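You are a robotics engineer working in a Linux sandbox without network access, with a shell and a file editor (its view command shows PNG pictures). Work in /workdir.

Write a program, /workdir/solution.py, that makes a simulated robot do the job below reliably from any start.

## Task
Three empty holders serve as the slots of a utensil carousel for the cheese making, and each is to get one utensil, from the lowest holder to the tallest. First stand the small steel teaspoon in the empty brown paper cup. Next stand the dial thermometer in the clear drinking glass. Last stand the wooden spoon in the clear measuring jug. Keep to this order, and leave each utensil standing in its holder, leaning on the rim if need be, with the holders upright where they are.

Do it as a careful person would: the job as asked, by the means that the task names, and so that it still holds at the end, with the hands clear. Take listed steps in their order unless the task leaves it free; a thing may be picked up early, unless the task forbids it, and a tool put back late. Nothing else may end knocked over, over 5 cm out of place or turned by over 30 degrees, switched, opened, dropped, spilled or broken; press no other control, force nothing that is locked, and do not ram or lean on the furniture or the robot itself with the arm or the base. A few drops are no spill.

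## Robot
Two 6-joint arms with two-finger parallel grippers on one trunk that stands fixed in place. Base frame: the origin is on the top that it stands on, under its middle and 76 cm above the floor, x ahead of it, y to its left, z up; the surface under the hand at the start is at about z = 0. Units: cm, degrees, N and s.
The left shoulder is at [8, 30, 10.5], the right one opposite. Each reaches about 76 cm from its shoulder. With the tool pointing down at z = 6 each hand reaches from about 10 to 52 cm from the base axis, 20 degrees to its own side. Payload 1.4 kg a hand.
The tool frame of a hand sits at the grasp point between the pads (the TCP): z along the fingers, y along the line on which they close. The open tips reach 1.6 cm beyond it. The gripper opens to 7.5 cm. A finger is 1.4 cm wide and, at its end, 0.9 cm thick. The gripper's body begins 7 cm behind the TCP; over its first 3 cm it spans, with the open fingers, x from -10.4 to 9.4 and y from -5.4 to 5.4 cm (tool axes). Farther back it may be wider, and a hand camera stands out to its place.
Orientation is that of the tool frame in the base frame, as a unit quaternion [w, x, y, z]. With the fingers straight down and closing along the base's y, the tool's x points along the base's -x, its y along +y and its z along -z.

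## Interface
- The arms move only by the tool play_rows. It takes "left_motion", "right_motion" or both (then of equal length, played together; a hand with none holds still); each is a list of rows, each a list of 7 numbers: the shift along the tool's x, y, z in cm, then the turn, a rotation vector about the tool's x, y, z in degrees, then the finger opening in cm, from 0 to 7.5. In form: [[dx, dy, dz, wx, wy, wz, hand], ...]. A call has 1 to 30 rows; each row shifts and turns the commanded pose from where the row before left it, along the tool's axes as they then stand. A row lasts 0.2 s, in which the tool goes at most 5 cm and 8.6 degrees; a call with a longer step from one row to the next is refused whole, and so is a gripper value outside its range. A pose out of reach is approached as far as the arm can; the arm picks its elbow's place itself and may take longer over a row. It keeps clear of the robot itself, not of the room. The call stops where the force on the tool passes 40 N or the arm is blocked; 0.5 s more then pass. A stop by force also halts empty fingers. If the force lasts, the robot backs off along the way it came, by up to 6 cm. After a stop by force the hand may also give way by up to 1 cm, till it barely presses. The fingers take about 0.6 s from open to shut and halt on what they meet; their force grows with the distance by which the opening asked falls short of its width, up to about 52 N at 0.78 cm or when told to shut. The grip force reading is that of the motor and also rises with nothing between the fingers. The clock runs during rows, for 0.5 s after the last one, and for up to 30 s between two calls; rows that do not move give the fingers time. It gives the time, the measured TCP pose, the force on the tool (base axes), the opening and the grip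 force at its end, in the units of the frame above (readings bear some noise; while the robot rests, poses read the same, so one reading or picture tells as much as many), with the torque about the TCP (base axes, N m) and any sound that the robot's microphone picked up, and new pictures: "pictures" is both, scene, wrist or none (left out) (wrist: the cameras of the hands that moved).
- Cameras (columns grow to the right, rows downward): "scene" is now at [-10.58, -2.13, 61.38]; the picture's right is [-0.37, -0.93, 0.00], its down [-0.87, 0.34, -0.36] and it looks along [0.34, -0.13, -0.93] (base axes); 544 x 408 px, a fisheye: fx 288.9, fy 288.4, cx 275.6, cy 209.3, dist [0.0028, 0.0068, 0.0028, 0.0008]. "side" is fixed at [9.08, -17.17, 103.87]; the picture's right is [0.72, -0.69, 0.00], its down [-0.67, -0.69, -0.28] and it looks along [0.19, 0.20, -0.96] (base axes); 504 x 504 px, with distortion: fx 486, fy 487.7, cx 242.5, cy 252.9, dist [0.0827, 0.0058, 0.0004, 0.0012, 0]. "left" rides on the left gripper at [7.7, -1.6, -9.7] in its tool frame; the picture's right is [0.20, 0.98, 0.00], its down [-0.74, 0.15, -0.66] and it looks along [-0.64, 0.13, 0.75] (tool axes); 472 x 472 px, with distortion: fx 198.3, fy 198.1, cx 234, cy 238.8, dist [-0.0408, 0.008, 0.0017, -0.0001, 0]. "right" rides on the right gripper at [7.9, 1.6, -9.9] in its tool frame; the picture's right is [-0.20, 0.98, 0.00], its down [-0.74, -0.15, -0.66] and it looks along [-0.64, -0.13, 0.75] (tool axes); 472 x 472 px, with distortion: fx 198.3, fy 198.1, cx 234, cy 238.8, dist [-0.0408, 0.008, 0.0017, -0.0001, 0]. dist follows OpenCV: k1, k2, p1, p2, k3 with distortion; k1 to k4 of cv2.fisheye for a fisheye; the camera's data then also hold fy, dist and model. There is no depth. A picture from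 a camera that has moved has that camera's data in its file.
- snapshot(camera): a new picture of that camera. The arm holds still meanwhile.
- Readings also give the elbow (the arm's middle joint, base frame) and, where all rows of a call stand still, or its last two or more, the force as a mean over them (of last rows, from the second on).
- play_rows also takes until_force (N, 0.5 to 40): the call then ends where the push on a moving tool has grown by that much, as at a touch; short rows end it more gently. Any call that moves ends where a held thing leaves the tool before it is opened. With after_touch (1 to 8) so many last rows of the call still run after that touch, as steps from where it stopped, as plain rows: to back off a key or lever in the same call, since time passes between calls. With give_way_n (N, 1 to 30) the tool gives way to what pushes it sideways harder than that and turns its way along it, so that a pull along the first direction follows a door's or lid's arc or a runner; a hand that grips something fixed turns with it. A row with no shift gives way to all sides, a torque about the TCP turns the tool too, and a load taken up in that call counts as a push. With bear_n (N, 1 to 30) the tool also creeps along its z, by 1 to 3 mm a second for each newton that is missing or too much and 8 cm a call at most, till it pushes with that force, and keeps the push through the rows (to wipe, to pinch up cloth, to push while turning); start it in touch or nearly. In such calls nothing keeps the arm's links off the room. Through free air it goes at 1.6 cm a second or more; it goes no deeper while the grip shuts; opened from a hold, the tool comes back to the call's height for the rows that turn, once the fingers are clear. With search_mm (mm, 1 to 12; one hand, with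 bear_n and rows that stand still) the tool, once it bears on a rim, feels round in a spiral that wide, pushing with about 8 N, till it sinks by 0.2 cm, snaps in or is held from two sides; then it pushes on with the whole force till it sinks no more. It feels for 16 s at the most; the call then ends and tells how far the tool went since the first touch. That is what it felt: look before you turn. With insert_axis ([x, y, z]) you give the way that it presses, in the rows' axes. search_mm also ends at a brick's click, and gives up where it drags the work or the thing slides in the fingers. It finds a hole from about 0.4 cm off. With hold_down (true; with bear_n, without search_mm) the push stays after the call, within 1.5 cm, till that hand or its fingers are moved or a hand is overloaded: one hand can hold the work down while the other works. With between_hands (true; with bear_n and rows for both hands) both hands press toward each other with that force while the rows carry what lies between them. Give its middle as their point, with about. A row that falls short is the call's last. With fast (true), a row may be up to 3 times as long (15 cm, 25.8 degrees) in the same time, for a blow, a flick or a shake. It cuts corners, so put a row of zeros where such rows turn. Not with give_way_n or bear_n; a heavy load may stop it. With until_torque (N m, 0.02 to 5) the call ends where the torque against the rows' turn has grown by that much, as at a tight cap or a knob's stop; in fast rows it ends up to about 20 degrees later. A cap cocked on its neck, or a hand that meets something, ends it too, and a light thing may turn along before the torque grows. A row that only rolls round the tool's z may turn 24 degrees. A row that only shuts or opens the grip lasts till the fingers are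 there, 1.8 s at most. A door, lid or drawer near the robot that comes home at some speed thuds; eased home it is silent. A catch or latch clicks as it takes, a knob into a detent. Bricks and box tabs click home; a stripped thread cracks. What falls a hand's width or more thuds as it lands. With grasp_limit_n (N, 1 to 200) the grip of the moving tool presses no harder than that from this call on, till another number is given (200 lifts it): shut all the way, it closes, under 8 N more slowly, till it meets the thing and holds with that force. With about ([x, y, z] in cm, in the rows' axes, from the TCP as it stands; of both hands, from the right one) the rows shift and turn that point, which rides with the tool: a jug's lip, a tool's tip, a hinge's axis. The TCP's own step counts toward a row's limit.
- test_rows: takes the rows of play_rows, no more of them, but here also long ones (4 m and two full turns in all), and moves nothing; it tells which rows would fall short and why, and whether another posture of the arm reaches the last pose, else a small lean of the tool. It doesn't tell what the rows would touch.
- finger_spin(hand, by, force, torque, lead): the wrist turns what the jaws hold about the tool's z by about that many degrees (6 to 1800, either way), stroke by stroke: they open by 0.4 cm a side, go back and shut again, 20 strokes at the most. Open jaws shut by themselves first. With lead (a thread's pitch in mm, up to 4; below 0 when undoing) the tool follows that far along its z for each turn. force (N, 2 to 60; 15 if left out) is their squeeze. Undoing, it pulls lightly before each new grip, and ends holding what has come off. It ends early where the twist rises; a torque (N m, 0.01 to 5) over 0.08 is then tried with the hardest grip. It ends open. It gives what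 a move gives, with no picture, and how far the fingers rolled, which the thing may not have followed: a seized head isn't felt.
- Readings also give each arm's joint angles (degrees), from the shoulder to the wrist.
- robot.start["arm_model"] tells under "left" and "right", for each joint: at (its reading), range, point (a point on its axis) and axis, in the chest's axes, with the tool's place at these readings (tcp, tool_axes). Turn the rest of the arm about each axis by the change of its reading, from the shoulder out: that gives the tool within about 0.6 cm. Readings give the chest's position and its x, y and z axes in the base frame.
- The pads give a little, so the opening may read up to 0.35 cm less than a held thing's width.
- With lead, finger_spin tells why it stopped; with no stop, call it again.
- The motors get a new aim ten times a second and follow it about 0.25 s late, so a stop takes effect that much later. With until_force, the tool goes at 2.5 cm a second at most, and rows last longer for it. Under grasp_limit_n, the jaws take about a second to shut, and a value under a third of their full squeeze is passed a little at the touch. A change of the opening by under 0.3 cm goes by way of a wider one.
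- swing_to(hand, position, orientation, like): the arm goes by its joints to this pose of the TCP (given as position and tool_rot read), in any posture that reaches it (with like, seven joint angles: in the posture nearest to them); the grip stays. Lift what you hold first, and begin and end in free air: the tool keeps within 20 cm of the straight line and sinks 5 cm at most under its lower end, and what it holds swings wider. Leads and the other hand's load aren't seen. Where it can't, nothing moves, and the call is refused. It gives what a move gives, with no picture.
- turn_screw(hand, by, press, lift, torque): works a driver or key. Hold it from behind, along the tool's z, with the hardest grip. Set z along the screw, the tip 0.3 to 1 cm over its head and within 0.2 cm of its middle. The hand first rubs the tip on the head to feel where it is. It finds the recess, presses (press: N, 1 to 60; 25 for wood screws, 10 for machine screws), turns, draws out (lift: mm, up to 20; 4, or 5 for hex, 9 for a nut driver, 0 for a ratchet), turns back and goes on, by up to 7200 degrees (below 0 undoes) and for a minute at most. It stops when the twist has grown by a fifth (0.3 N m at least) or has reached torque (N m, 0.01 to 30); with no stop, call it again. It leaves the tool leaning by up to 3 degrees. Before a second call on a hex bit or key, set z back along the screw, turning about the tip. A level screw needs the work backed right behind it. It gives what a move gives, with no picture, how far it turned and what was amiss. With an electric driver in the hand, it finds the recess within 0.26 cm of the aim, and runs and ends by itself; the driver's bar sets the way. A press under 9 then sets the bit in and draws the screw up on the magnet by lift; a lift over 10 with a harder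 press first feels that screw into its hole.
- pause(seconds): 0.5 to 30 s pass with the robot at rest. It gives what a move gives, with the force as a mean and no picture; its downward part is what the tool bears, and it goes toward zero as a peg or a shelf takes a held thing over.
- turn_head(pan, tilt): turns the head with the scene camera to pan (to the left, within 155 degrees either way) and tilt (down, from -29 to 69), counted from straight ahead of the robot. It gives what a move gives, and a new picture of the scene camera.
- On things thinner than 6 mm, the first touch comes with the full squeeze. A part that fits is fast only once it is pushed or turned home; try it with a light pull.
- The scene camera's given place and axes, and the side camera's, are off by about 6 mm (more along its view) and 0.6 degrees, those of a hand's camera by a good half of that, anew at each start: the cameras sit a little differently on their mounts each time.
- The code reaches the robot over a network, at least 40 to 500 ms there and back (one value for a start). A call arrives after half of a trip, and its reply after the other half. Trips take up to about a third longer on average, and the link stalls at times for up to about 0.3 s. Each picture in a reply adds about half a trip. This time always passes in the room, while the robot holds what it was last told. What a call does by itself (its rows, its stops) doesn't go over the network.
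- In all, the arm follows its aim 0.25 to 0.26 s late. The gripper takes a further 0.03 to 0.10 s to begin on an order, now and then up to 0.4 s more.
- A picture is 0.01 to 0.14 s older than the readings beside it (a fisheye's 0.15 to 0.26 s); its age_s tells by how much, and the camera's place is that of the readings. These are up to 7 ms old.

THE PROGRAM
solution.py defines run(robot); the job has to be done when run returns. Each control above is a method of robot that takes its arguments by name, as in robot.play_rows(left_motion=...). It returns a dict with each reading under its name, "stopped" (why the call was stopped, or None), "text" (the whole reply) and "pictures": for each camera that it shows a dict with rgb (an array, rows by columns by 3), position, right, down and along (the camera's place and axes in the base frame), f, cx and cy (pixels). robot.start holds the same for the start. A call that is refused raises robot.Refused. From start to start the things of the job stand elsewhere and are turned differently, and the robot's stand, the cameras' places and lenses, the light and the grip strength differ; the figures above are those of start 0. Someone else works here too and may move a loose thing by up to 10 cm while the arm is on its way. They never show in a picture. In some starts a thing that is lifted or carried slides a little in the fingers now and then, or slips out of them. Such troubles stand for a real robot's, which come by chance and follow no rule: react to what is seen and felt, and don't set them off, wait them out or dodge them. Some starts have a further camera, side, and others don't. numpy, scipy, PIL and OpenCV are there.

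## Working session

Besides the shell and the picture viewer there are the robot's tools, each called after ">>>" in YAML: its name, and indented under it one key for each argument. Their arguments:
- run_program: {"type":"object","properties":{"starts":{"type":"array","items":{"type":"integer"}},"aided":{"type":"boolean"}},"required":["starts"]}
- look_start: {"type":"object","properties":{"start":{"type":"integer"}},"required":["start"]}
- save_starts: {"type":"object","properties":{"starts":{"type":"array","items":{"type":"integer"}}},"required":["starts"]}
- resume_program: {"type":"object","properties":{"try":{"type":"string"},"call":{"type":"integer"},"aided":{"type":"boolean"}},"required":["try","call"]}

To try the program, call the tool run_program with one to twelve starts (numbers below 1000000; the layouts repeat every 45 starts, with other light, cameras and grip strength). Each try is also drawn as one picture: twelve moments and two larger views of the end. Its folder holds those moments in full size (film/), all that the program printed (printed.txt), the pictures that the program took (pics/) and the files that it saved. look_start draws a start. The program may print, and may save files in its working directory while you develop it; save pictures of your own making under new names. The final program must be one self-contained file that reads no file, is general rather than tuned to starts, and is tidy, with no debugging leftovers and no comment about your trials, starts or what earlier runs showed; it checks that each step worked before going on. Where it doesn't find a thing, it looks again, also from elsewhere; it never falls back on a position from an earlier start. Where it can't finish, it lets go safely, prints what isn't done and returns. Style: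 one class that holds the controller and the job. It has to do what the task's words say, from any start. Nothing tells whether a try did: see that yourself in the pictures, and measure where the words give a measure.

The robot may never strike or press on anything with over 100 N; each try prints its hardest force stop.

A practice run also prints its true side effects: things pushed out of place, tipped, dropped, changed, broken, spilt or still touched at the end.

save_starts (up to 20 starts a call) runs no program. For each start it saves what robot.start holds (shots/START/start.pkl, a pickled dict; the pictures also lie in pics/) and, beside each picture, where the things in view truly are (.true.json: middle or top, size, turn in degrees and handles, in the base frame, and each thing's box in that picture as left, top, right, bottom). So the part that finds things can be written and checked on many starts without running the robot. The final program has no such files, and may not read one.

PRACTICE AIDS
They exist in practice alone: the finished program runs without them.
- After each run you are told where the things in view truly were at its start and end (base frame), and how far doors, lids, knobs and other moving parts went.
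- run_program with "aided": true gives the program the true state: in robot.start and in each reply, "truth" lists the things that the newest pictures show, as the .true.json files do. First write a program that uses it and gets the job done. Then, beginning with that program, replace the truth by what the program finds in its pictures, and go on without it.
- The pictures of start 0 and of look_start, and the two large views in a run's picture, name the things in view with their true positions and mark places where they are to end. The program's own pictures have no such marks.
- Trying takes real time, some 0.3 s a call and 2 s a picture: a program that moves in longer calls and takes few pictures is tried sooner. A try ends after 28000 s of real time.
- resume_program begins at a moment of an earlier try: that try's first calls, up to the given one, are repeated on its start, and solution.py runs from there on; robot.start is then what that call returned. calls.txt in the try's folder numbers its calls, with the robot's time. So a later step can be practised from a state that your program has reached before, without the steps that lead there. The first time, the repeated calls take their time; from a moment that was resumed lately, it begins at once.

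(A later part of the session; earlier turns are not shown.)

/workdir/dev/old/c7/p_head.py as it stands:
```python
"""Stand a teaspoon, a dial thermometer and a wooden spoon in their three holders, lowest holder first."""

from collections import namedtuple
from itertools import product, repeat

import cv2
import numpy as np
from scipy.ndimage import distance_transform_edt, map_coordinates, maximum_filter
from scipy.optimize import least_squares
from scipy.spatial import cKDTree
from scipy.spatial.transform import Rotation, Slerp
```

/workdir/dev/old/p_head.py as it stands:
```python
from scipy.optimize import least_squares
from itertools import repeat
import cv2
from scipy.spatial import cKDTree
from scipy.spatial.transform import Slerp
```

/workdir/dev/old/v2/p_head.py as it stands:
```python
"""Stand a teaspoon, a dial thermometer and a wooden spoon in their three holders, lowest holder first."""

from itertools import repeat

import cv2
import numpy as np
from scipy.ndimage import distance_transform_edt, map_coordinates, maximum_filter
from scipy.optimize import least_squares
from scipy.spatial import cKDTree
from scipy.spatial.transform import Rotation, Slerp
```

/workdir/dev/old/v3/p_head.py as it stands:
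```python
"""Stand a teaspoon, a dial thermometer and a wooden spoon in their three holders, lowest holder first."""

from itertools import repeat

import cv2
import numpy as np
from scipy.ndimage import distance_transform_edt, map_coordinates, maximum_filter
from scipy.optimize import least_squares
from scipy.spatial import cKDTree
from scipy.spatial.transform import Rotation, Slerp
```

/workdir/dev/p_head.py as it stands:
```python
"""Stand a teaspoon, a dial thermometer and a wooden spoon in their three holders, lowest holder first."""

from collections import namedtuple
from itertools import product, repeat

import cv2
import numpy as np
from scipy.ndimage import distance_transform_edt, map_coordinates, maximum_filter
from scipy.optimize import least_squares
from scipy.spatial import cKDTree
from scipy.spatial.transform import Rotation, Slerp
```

>>> run_program:
  starts: [167,168,169,170,171,172,173,174,175,176]
  aided: true

```text
start 167: the program ran to its end; ended at 278 s after 139 calls; force stops 0; side effects: none; picture: runs/041_start167/film.png
truly, at the start (base frame, cm): teaspoon middle [19.0, -16.7, 0.7], turned 167.0 degrees; paper cup middle [35.6, -10.5, 4.0], turned -90.0 degrees; dial thermometer middle [38.5, 10.5, 0.6], turned -92.0 degrees; drinking glass middle [50.6, -2.8, 5.6], turned 178.0 degrees; wooden spoon middle [17.0, 16.2, 0.8], turned 89.0 degrees; measuring jug middle [51.1, 17.7, 7.3], turned -73.0 degrees; paper cup of salt middle [38.1, -29.7, 4.0], turned 10.0 degrees; dough scraper middle [52.7, -22.4, 0.6], turned 90.0 degrees; ricotta basket middle [52.0, 43.5, 3.6], turned -90.0 degrees; hob plus button middle [45.6, -47.7, 3.8], slid to -0.0 (shut 0.0, open 0.2); steel dish middle [32.7, -46.5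, 1.6], turned -90.0 degrees; hob minus button middle [49.6, -47.7, 3.8], slid to -0.0 (shut 0.0, open 0.2); dough scraper middle [51.1, -18.2, 0.9], turned -93.0 degrees; ricotta basket middle [65.0, 44.0, 3.6], turned -73.0 degrees; skimmer middle [33.8, -59.6, 2.0], turned -86.0 degrees; hob power button middle [64.0, -47.7, 3.8], slid to -0.0 (shut 0.0, open 0.2)
truly, at the end (base frame, cm): teaspoon middle [36.1, -11.6, 5.6], turned 107.0 degrees; paper cup middle [35.6, -10.5, 4.0], turned -90.0 degrees; dial thermometer middle [49.7, -5.5, 11.2], turned 55.0 degrees; drinking glass middle [51.7, -2.1, 5.6], turned 173.0 degrees; wooden spoon middle [50.6, 15.3, 12.9], turned 93.0 degrees; measuring jug middle [51.1, 17.7, 7.3], turned -73.0 degrees
truly, parts that move: hob plus button slides from 0 (shut) to 2 (open) mm: -0 at the start, -0 to -0 on the way, -0 at the end; hob minus button slides from 0 (shut) to 2 (open) mm: -0 at the start, -0 to -0 on the way, -0 at the end; hob power button slides from 0 (shut) to 2 (open) mm: -0 at the start, -0 to -0 on the way, -0 at the end
clock 277.7 cpu 79

start 168: the program ran to its end; ended at 226 s after 84 calls; force stops 0; side effects: none; picture: runs/041_start168/film.png
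truly, at the start (base frame, cm): teaspoon middle [26.2, -28.9, 0.7], turned -78.0 degrees; paper cup middle [37.0, -23.0, 4.0], turned -90.0 degrees; dial thermometer middle [38.5, -5.4, 0.6], turned -90.0 degrees; drinking glass middle [52.0, -5.8, 5.6], turned 139.0 degrees; wooden spoon middle [20.6, 11.6, 0.8], turned 97.0 degrees; measuring jug middle [43.8, 16.8, 7.3], turned 175.0 degrees; paper cup of salt middle [38.1, -39.7, 4.0], turned 10.0 degrees; ricotta basket middle [52.0, 33.5, 3.6], turned -90.0 degrees; dough scraper middle [51.1, -28.2, 0.9], turned -93.0 degrees; dough scraper middle [52.7, -32.4, 0.6], turned 90.0 degrees; ladle middle [31.5, 57.0, 4.4], turned -88.0 degrees; ricotta basket middle [65.0, 34.0, 3.6], turned -73.0 degrees; hob plus button middle [45.6, -57.7, 3.8], slid to -0.0 (shut 0.0, open 0.2); steel dish middle [32.7, -56.5, 1.6], turned -90.0 degrees; hob minus button middle [49.6, -57.7, 3.8], slid to -0.0 (shut 0.0, open 0.2); colander middle [57.0, 55.0, 6.3], turned -70.0 degrees
truly, at the end (base frame, cm): teaspoon middle [38.9, -21.7, 5.9], turned -150.0 degrees; paper cup middle [37.0, -23.0, 4.0], turned -90.0 degrees; dial thermometer middle [55.9, -5.5, 11.1], turned -171.0 degrees; drinking glass middle [52.0, -5.8, 5.6], turned 139.0 degrees; wooden spoon middle [45.9, 13.0, 12.9], turned 103.0 degrees; measuring jug middle [43.8, 16.8, 7.3], turned 175.0 degrees
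truly, parts that move: hob plus button slides from 0 (shut) to 2 (open) mm: -0 at the start, -0 to -0 on the way, -0 at the end; hob minus button slides from 0 (shut) to 2 (open) mm: -0 at the start, -0 to -0 on the way, -0 at the end; hob power button slides from 0 (shut) to 2 (open) mm: -0 at the start, -0 to -0 on the way, -0 at the end; dial turns from 0 (shut) to 355 (open) degrees: 0 at the start, 0 to 0 on the way, 0 at the end
clock 225.3 cpu 57

start 169: the program ran to its end; ended at 351 s after 145 calls; force stops 0; side effects: none; picture: runs/041_start169/film.png
truly, at the start (base frame, cm): teaspoon middle [12.8, -9.5, 0.7], turned -169.0 degrees; paper cup middle [28.0, -5.7, 4.0], turned 81.0 degrees; dial thermometer middle [38.5, 4.6, 0.6], turned -90.0 degrees; drinking glass middle [52.2, -3.7, 5.6], turned 151.0 degrees; wooden spoon middle [20.6, 17.1, 0.8], turned 70.0 degrees; measuring jug middle [51.3, 13.8, 7.3], turned 81.0 degrees; paper cup of salt middle [38.1, -29.7, 4.0], turned 10.0 degrees; dough scraper middle [52.7, -22.4, 0.6], turned 90.0 degrees; ricotta basket middle [52.0, 43.5, 3.6], turned -90.0 degrees; hob plus button middle [45.6, -47.7, 3.8], slid to -0.0 (shut 0.0, open 0.2); steel dish middle [32.7, -46.5, 1.6], turned -90.0 degrees; hob minus button middle [49.6, -47.7, 3.8], slid to -0.0 (shut 0.0, open 0.2); dough scraper middle [51.1, -18.2, 0.9], turned -93.0 degrees; ricotta basket middle [65.0, 44.0, 3.6], turned -73.0 degrees; skimmer middle [33.8, -59.6, 2.0], turned -86.0 degrees; hob power button middle [64.0, -47.7, 3.8], slid to -0.0 (shut 0.0, open 0.2)
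truly, at the end (base frame, cm): teaspoon middle [29.4, -1.4, 5.6], turned 55.0 degrees; paper cup middle [29.6, 0.1, 4.0], turned 81.0 degrees; dial thermometer middle [55.6, -5.9, 11.0], turned 152.0 degrees; drinking glass middle [52.2, -3.7, 5.6], turned 151.0 degrees; wooden spoon middle [51.4, 8.3, 12.8], turned 100.0 degrees; measuring jug middle [51.3, 13.9, 7.3], turned 81.0 degrees
truly, parts that move: hob plus button slides from 0 (shut) to 2 (open) mm: -0 at the start, -0 to -0 on the way, -0 at the end; hob minus button slides from 0 (shut) to 2 (open) mm: -0 at the start, -0 to -0 on the way, -0 at the end; hob power button slides from 0 (shut) to 2 (open) mm: -0 at the start, -0 to -0 on the way, -0 at the end
STOP 62.9  teaspoon 3.37
disturbed 116.3 ['pape', 'drin', 'meas'] [2.08 0.21 0.09]
clock 351.2 cpu 98

start 170: the program ran to its end; ended at 401 s after 154 calls; force stops 0; side effects: none; picture: runs/041_start170/film.png
truly, at the start (base frame, cm): teaspoon middle [17.8, -9.1, 0.7], turned -95.0 degrees; paper cup middle [32.0, -18.0, 4.0], turned -90.0 degrees; dial thermometer middle [33.5, -0.4, 0.6], turned -90.0 degrees; drinking glass middle [47.3, -4.3, 5.6], turned -172.0 degrees; wooden spoon middle [22.9, 20.0, 0.8], turned -106.0 degrees; measuring jug middle [43.0, 13.5, 7.3], turned -90.0 degrees; paper cup of salt middle [33.1, -34.7, 4.0], turned 10.0 degrees; dough scraper middle [47.7, -27.4, 0.6], turned 90.0 degrees; ricotta basket middle [47.0, 38.5, 3.6], turned -90.0 degrees; dough scraper middle [46.1, -23.2, 0.9], turned -93.0 degrees; ricotta basket middle [60.0, 39.0, 3.6], turned -73.0 degrees; hob plus button middle [40.6, -52.7, 3.8], slid to -0.0 (shut 0.0, open 0.2); hob minus button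 middle [44.6, -52.7, 3.8], slid to -0.0 (shut 0.0, open 0.2); steel dish middle [27.7, -51.5, 1.6], turned -90.0 degrees; egg middle [66.1, -36.5, 3.3], turned 23.0 degrees; ladle middle [26.5, 62.0, 4.4], turned -88.0 degrees
truly, at the end (base frame, cm): teaspoon middle [32.7, -17.1, 5.6], turned -124.0 degrees; paper cup middle [32.0, -18.1, 4.0], turned -90.0 degrees; dial thermometer middle [51.1, -5.1, 11.2], turned 169.0 degrees; drinking glass middle [47.3, -4.3, 5.6], turned -171.0 degrees; wooden spoon middle [41.9, 11.4, 12.9], turned 73.0 degrees; measuring jug middle [43.0, 13.6, 7.3], turned -90.0 degrees
truly, parts that move: hob plus button slides from 0 (shut) to 2 (open) mm: -0 at the start, -0 to -0 on the way, -0 at the end; hob minus button slides from 0 (shut) to 2 (open) mm: -0 at the start, -0 to -0 on the way, -0 at the end; dial turns from 0 (shut) to 355 (open) degrees: 0 at the start, 0 to 0 on the way, 0 at the end
STOP 204.5  dial thermometer 3.38
STOP 324.7  wooden spoon 3.99
clock 400.7 cpu 112

start 171: the program ran to its end; ended at 233 s after 154 calls; force stops 0; side effects: none; picture: runs/041_start171/film.png
truly, at the start (base frame, cm): teaspoon middle [14.8, -10.5, 0.7], turned 61.0 degrees; paper cup middle [37.0, -13.0, 4.0], turned -90.0 degrees; dial thermometer middle [38.5, 4.6, 0.6], turned -90.0 degrees; drinking glass middle [53.0, 2.6, 5.6], turned -105.0 degrees; wooden spoon middle [19.7, 14.5, 0.8], turned -111.0 degrees; measuring jug middle [51.6, 23.3, 7.3], turned 83.0 degrees; paper cup of salt middle [38.1, -29.7, 4.0], turned 10.0 degrees; dough scraper middle [52.7, -22.4, 0.6], turned 90.0 degrees; ricotta basket middle [52.0, 43.5, 3.6], turned -90.0 degrees; hob plus button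 middle [45.6, -47.7, 3.8], slid to -0.0 (shut 0.0, open 0.2); steel dish middle [32.7, -46.5, 1.6], turned -90.0 degrees; hob minus button middle [49.6, -47.7, 3.8], slid to -0.0 (shut 0.0, open 0.2); dough scraper middle [51.1, -18.2, 0.9], turned -93.0 degrees; ricotta basket middle [65.0, 44.0, 3.6], turned -73.0 degrees; skimmer middle [33.8, -59.6, 2.0], turned -86.0 degrees; hob power button middle [64.0, -47.7, 3.8], slid to -0.0 (shut 0.0, open 0.2)
truly, at the end (base frame, cm): teaspoon middle [38.1, -14.5, 5.7], turned 137.0 degrees; paper cup middle [37.0, -13.0, 4.0], turned -90.0 degrees; dial thermometer middle [56.1, 0.1, 11.1], turned 142.0 degrees; drinking glass middle [53.0, 2.6, 5.6], turned -105.0 degrees; wooden spoon middle [50.5, 17.2, 12.7], turned 96.0 degrees; measuring jug middle [51.5, 23.3, 7.3], turned 84.0 degrees
truly, parts that move: hob plus button slides from 0 (shut) to 2 (open) mm: -0 at the start, -0 to -0 on the way, -0 at the end; hob minus button slides from 0 (shut) to 2 (open) mm: -0 at the start, -0 to -0 on the way, -0 at the end; hob power button slides from 0 (shut) to 2 (open) mm: -0 at the start, -0 to -0 on the way, -0 at the end
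clock 233.0 cpu 67

start 172: the program ran to its end; ended at 208 s after 112 calls; force stops 0; side effects: none; picture: runs/041_start172/film.png
truly, at the start (base frame, cm): teaspoon middle [19.7, -16.9, 0.7], turned 34.0 degrees; paper cup middle [37.0, -23.0, 4.0], turned -90.0 degrees; dial thermometer middle [38.5, -5.4, 0.6], turned -90.0 degrees; drinking glass middle [53.8, -8.8, 5.6], turned -82.0 degrees; wooden spoon middle [19.6, 6.5, 0.8], turned -58.0 degrees; measuring jug middle [50.5, 13.1, 7.3], turned 79.0 degrees; paper cup of salt middle [38.1, -39.7, 4.0], turned 10.0 degrees; ricotta basket middle [52.0, 33.5, 3.6], turned -90.0 degrees; dough scraper middle [51.1, -28.2, 0.9], turned -93.0 degrees; dough scraper middle [52.7, -32.4, 0.6], turned 90.0 degrees; ladle middle [31.5, 57.0, 4.4], turned -88.0 degrees; ricotta basket middle [65.0, 34.0, 3.6], turned -73.0 degrees; hob plus button middle [45.6, -57.7, 3.8], slid to -0.0 (shut 0.0, open 0.2); steel dish middle [32.7, -56.5, 1.6], turned -90.0 degrees; hob minus button middle [49.6, -57.7, 3.8], slid to -0.0 (shut 0.0, open 0.2); colander middle [57.0, 55.0, 6.3], turned -70.0 degrees
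truly, at the end (base frame, cm): teaspoon middle [36.9, -24.2, 5.6], turned 91.0 degrees; paper cup middle [37.0, -23.0, 4.0], turned -90.0 degrees; dial thermometer middle [56.7, -11.5, 11.1], turned 134.0 degrees; drinking glass middle [53.8, -8.8, 5.6], turned -82.0 degrees; wooden spoon middle [46.7, 13.0, 12.9], turned -23.0 degrees; measuring jug middle [50.5, 13.1, 7.3], turned 80.0 degrees
truly, parts that move: hob plus button slides from 0 (shut) to 2 (open) mm: -0 at the start, -0 to -0 on the way, -0 at the end; hob minus button slides from 0 (shut) to 2 (open) mm: -0 at the start, -0 to -0 on the way, -0 at the end; hob power button slides from 0 (shut) to 2 (open) mm: -0 at the start, -0 to -0 on the way, -0 at the end
clock 208.1 cpu 54

start 173: the program ran to its end; ended at 190 s after 77 calls; force stops 0; side effects: none; picture: runs/041_start173/film.png
truly, at the start (base frame, cm): teaspoon middle [23.5, -8.3, 0.7], turned 3.0 degrees; paper cup middle [26.8, -17.7, 4.0], turned -178.0 degrees; dial thermometer middle [48.4, 7.4, 0.6], turned 7.0 degrees; drinking glass middle [51.9, -7.9, 5.6], turned -103.0 degrees; wooden spoon middle [24.3, 12.4, 0.8], turned 121.0 degrees; measuring jug middle [47.2, 22.2, 7.3], turned 91.0 degrees; paper cup of salt middle [38.1, -34.7, 4.0], turned 10.0 degrees; dough scraper middle [52.7, -27.4, 0.6], turned 90.0 degrees; dough scraper middle [51.1, -23.2, 0.9], turned -93.0 degrees; hob plus button middle [45.6, -52.7, 3.8], slid to -0.0 (shut 0.0, open 0.2); steel dish middle [32.7, -51.5, 1.6], turned -90.0 degrees; ricotta basket middle [52.0, 38.5, 3.6], turned -90.0 degrees; hob minus button middle [49.6, -52.7, 3.8], slid to -0.0 (shut 0.0, open 0.2); ladle middle [31.5, 62.0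, 4.4], turned -88.0 degrees; egg middle [71.1, -36.5, 3.3], turned 23.0 degrees; hob power button middle [64.0, -52.7, 3.8], slid to -0.0 (shut 0.0, open 0.2)
truly, at the end (base frame, cm): teaspoon middle [-2.7, -26.1, 0.7], turned 85.0 degrees; paper cup middle [17.2, -19.4, 4.0], turned -179.0 degrees; dial thermometer middle [48.4, 7.4, 0.6], turned 7.0 degrees; drinking glass middle [51.9, -7.9, 5.6], turned -103.0 degrees; wooden spoon middle [24.3, 12.4, 0.8], turned 121.0 degrees; measuring jug middle [47.2, 22.2, 7.3], turned 91.0 degrees
truly, parts that move: hob plus button slides from 0 (shut) to 2 (open) mm: -0 at the start, -0 to -0 on the way, -0 at the end; hob minus button slides from 0 (shut) to 2 (open) mm: -0 at the start, -0 to -0 on the way, -0 at the end; hob power button slides from 0 (shut) to 2 (open) mm: -0 at the start, -0 to -0 on the way, -0 at the end
disturbed 40.7 ['pape', 'drin', 'meas', 'teas'] [0.61 0.03 0.03 0.  ]
STOP 150.3  teaspoon 3.4
Stopped: the teaspoon is nowhere to be seen.
Not done: the teaspoon does not stand in the paper cup.
Not done: the dial thermometer does not stand in the drinking glass.
Not done: the wooden spoon does not stand in the measuring jug.
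clock 189.5 cpu 51

start 174: the program ran to its end; ended at 239 s after 103 calls; force stops 0; side effects: none; picture: runs/041_start174/film.png
truly, at the start (base frame, cm): teaspoon middle [21.7, -9.5, 0.7], turned -31.0 degrees; paper cup middle [37.0, -23.0, 4.0], turned -90.0 degrees; dial thermometer middle [38.5, -5.4, 0.6], turned -90.0 degrees; drinking glass middle [52.7, -12.4, 5.6], turned -98.0 degrees; wooden spoon middle [24.9, 12.8, 0.8], turned 99.0 degrees; measuring jug middle [51.6, 14.2, 7.3], turned 106.0 degrees; paper cup of salt middle [38.1, -39.7, 4.0], turned 10.0 degrees; ricotta basket middle [52.0, 33.5, 3.6], turned -90.0 degrees; dough scraper middle [51.1, -28.2, 0.9], turned -93.0 degrees; dough scraper middle [52.7, -32.4, 0.6], turned 90.0 degrees; ladle middle [31.5, 57.0, 4.4], turned -88.0 degrees; ricotta basket middle [65.0, 34.0, 3.6], turned -73.0 degrees; hob plus button middle [45.6, -57.7, 3.8], slid to -0.0 (shut 0.0, open 0.2); steel dish middle [32.7, -56.5, 1.6], turned -90.0 degrees; hob minus button middle [49.6, -57.7, 3.8], slid to -0.0 (shut 0.0, open 0.2); colander middle [57.0, 55.0, 6.3], turned -70.0 degrees
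truly, at the end (base frame, cm): teaspoon middle [38.4, -22.1, 5.7], turned -160.0 degrees; paper cup middle [37.0, -23.0, 4.0], turned -90.0 degrees; dial thermometer middle [56.6, -11.9, 11.1], turned -171.0 degrees; drinking glass middle [52.7, -12.4, 5.6], turned -98.0 degrees; wooden spoon middle [53.4, 8.6, 12.5], turned 102.0 degrees; measuring jug middle [51.6, 14.2, 7.3], turned 106.0 degrees
truly, parts that move: hob plus button slides from 0 (shut) to 2 (open) mm: -0 at the start, -0 to -0 on the way, -0 at the end; hob minus button slides from 0 (shut) to 2 (open) mm: -0 at the start, -0 to -0 on the way, -0 at the end; dial turns from 0 (shut) to 355 (open) degrees: 0 at the start, 0 to 0 on the way, 0 at the end
STOP 59.7  teaspoon 3.41
clock 238.7 cpu 75

start 175: the program ran to its end; ended at 245 s after 120 calls; force stops 0; side effects: none; picture: runs/041_start175/film.png
truly, at the start (base frame, cm): teaspoon middle [15.8, -7.2, 0.7], turned 72.0 degrees; paper cup middle [37.0, -3.0, 4.0], turned -90.0 degrees; dial thermometer middle [24.6, 31.0, 0.6], turned 137.0 degrees; drinking glass middle [50.8, 11.2, 5.6], turned 28.0 degrees; wooden spoon middle [17.6, 16.3, 0.8], turned -177.0 degrees; measuring jug middle [49.5, 31.1, 7.3], turned -171.0 degrees; hob plus button middle [45.6, -37.7, 3.8], slid to -0.0 (shut 0.0, open 0.2); paper cup of salt middle [38.1, -19.7, 4.0], turned 10.0 degrees; steel dish middle [32.7, -36.5, 1.6], turned -90.0 degrees; hob minus button middle [49.6, -37.7, 3.8], slid to -0.0 (shut 0.0, open 0.2); skimmer middle [33.8, -49.6, 2.0], turned -86.0 degrees; dough scraper middle [52.7, -12.4, 0.6], turned 90.0 degrees; hob power button middle [64.0, -37.7, 3.8], slid to -0.0 (shut 0.0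, open 0.2); ricotta basket middle [52.0, 53.5, 3.6], turned -90.0 degrees; dough scraper middle [51.1, -8.2, 0.9], turned -93.0 degrees; induction hob middle [54.8, -55.5, 3.0], turned -90.0 degrees
truly, at the end (base frame, cm): teaspoon middle [37.2, -4.5, 5.6], turned 66.0 degrees; paper cup middle [37.0, -3.0, 4.0], turned -90.0 degrees; dial thermometer middle [50.2, 7.4, 11.1], turned 82.0 degrees; drinking glass middle [50.9, 11.2, 5.6], turned 29.0 degrees; wooden spoon middle [51.5, 27.5, 12.9], turned 91.0 degrees; measuring jug middle [49.5, 31.1, 7.3], turned -171.0 degrees
truly, parts that move: hob plus button slides from 0 (shut) to 2 (open) mm: -0 at the start, -0 to -0 on the way, -0 at the end; hob minus button slides from 0 (shut) to 2 (open) mm: -0 at the start, -0 to -0 on the way, -0 at the end; hob power button slides from 0 (shut) to 2 (open) mm: -0 at the start, -0 to -0 on the way, -0 at the end
clock 245.0 cpu 56

start 176: the program ran to its end; ended at 290 s after 115 calls; force stops 0; side effects: none; picture: runs/041_start176/film.png
truly, at the start (base frame, cm): teaspoon middle [24.5, -16.8, 0.7], turned -61.0 degrees; paper cup middle [37.0, -18.0, 4.0], turned -90.0 degrees; dial thermometer middle [38.5, -0.4, 0.6], turned -90.0 degrees; drinking glass middle [52.2, -8.9, 5.6], turned 98.0 degrees; wooden spoon middle [19.9, 5.4, 0.8], turned -120.0 degrees; measuring jug middle [48.0, 13.5, 7.3], turned -90.0 degrees; paper cup of salt middle [38.1, -34.7, 4.0], turned 10.0 degrees; dough scraper middle [52.7, -27.4, 0.6], turned 90.0 degrees; ricotta basket middle [52.0, 38.5, 3.6], turned -90.0 degrees; dough scraper middle [51.1, -23.2, 0.9], turned -93.0 degrees; hob plus button middle [45.6, -52.7, 3.8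], slid to -0.0 (shut 0.0, open 0.2); steel dish middle [32.7, -51.5, 1.6], turned -90.0 degrees; hob minus button middle [49.6, -52.7, 3.8], slid to -0.0 (shut 0.0, open 0.2); ladle middle [31.5, 62.0, 4.4], turned -88.0 degrees; ricotta basket middle [65.0, 39.0, 3.6], turned -73.0 degrees; skimmer middle [33.8, -64.6, 2.0], turned -86.0 degrees
truly, at the end (base frame, cm): teaspoon middle [38.0, -17.2, 5.6], turned -113.0 degrees; paper cup middle [36.9, -18.2, 4.0], turned -89.0 degrees; dial thermometer middle [49.4, -6.1, 11.2], turned -41.0 degrees; drinking glass middle [52.2, -8.9, 5.6], turned 98.0 degrees; wooden spoon middle [46.8, 11.4, 12.9], turned 62.0 degrees; measuring jug middle [48.0, 13.5, 7.3], turned -90.0 degrees
truly, parts that move: hob plus button slides from 0 (shut) to 2 (open) mm: -0 at the start, -0 to -0 on the way, -0 at the end; hob minus button slides from 0 (shut) to 2 (open) mm: -0 at the start, -0 to -0 on the way, -0 at the end
clock 289.6 cpu 83
```

```bash
cd /workdir; ls; ls dev; cat /tmp/mock_nt.txt | tail -20; wc -l dev/p_*.py; cat dev/build.sh
```

```text
dev
good_032.py
pics
runs
shots
solution.py
start0
view
HW.pkl
W.pkl
W2.old
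an.py
an2.py
an3.py
an4.py
build.sh
c1.py
c2.py
cand.pkl
cand.py
common.py
d1.py
d2.py
d3.py
d4.py
d5.py
d6.py
d7.py
data.py
ds.py
e1.py
e2.py
e3.py
ed.py
ev1.pkl
ev1.py
ev2.pkl
ev2.py
feas.py
feat.pkl
feat.py
fit.py
g1.py
geo.py
h2.pkl
h2.py
h3.py
hg.py
hmine.pkl
hmine.py
judge.py
k1.py
k2.py
kin.py
mc.pkl.gz
mc.py
mc2.py
mine.pkl
mine.py
mock.py
mock_nt.py
old
p_aided.py
p_cal.py
p_dev.py
p_exp.py
p_find.py
p_head.py
p_hold.py
p_job.py
p_kin.py
p_looks.py
p_model.py
p_see.py
park.py
pk.py
pk2.py
pk3.py
pk4.py
pk5.py
plan_test.py
pnp.py
q1.py
q10.py
q11.py
q12.py
q13.py
q14.py
q2.py
q3.py
q4.py
q5.py
q6.py
q7.py
q8.py
q9.py
r1.py
r2.py
r3.py
r4.py
r5.py
rods.py
sheet.py
show.py
t1.py
t10.py
t11.py
t12.pkl
t12.py
t13.py
t14.py
t15.py
t2.py
t3.py
t4.py
t5.py
t6.py
t7.py
t8.py
t9.py
u1.py
u2.py
u3.py
v1.py
v2.py
v3.py
v4.py
v5.py
v6.py
v7.py
v8.py
v9.py
w1.py
x1.py
x10.py
x11.py
x2.py
x3.py
x4.py
x5.py
x6.py
x7.py
x8.py
x9.py
1044 m2 31s  | c0.8 l9 | c9.3 PUSH8.0 | c1.6 r16 | c0.2 l19 t2  
1045 m2 42s  | c11.7 PUSH3.8 | c0.2 r10 | c3.6 LAY | c0.2 r17 | c0.2 l19 t8  
1046 m5 13s  | c0.6 l9 | c6.7 l16 | c0.2 l19 t0  
1047 m5 20s  | c0.6 l9 | c7.9 PUSH5.6 | c1.3 l18 | c0.2 l19 t2  
1048 m5 17s  | c0.2 l10 | c7.8 PUSH5.7 | c0.2 l16 | c0.2 l19 t2  
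1049 m5 26s  | cinf PUSH3.8 | c1.1 l9 | c0.4 l17 | c0.2 l19 t2  
1050 m5 17s  | c0.2 l10 | c7.8 PUSH5.3 | c0.2 l16 | c0.2 l19 t2  
1051 m4 28s  | c8.8 PUSH3.6 | c2.0 r9 | c3.9 LAY | c0.2 r17 | c0.2 l19 t27  
1052 m4 15s  | c2.1 r12 | c8.3 PUSH5.7 | c0.2 r16 | c0.2 l19 t2  
1053 m4 19s  | cinf PUSH18.4 | c7.0 LAY | c0.1 r10 | c0.4 r17 | c0.2 l19 t2  
1054 m4 17s  | cinf PUSH4.7 | c0.3 r10 | c0.4 r17 | c0.2 l19 t28  
1055 m4 16s  | cinf PUSH3.5 | c0.6 l10 | c1.8 r17 | c0.2 l19 t80  
1056 m4 20s  | c3.9 LAY | c0.1 r10 | c9.1 LAY | c0.0 l16 | c0.2 l19 t10  
1057 m3 6s  | c0.2 r10 | cinf t0  Stopped: no hand can get at the dial thermometer.
Not done: the dial thermometer
1058 m4 17s  | c0.4 l9 | cinf PUSH7.1 | c6.9 LAY | c0.1 r17 | c0.2 l19 t30  
1059 m4 17s  | cinf PUSH5.2 | c7.1 LAY | c0.2 r10 | c0.7 r17 | c1.9 r19 t50  
1060 m4 12s  | c0.4 r10 | c7.8 PUSH4.2 | c0.8 l18 | c0.2 l19 t2  
1061 m4 19s  | c8.0 PUSH4.5 | c0.2 r10 | c0.9 l18 | c0.2 l19 t3  
1062 m4 26s  | c0.2 r10 | cinf PUSH5.8 | c0.1 r17 | c0.2 l19 t2  
  146 dev/p_aided.py
   27 dev/p_cal.py
   59 dev/p_dev.py
   40 dev/p_exp.py
   60 dev/p_find.py
   12 dev/p_head.py
  160 dev/p_hold.py
  747 dev/p_job.py
   83 dev/p_kin.py
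   15 dev/p_looks.py
  239 dev/p_model.py
  123 dev/p_see.py
 1711 total
#!/bin/bash
cd /workdir/dev; cat p_head.py p_kin.py p_model.py p_looks.py p_see.py p_find.py p_hold.py p_cal.py p_job.py > /workdir/solution.py
if [ "$1" = dev ]; then cat p_dev.py >> /workdir/solution.py; else
python - <<'PY'
import re
s=open('/workdir/solution.py').read()
s=re.sub(r'^ *self\.note\(.*\)\n','',s,flags=re.M).replace('    def note(self, tag, **values):\n        pass\n\n','')
assert 'note(' not in s
open('/workdir/solution.py','w').write(s)
PY
fi
python -m pyflakes /workdir/solution.py 2>/dev/null; python -c "import ast;ast.parse(open('/workdir/solution.py').read())"; wc -l /workdir/solution.py
```

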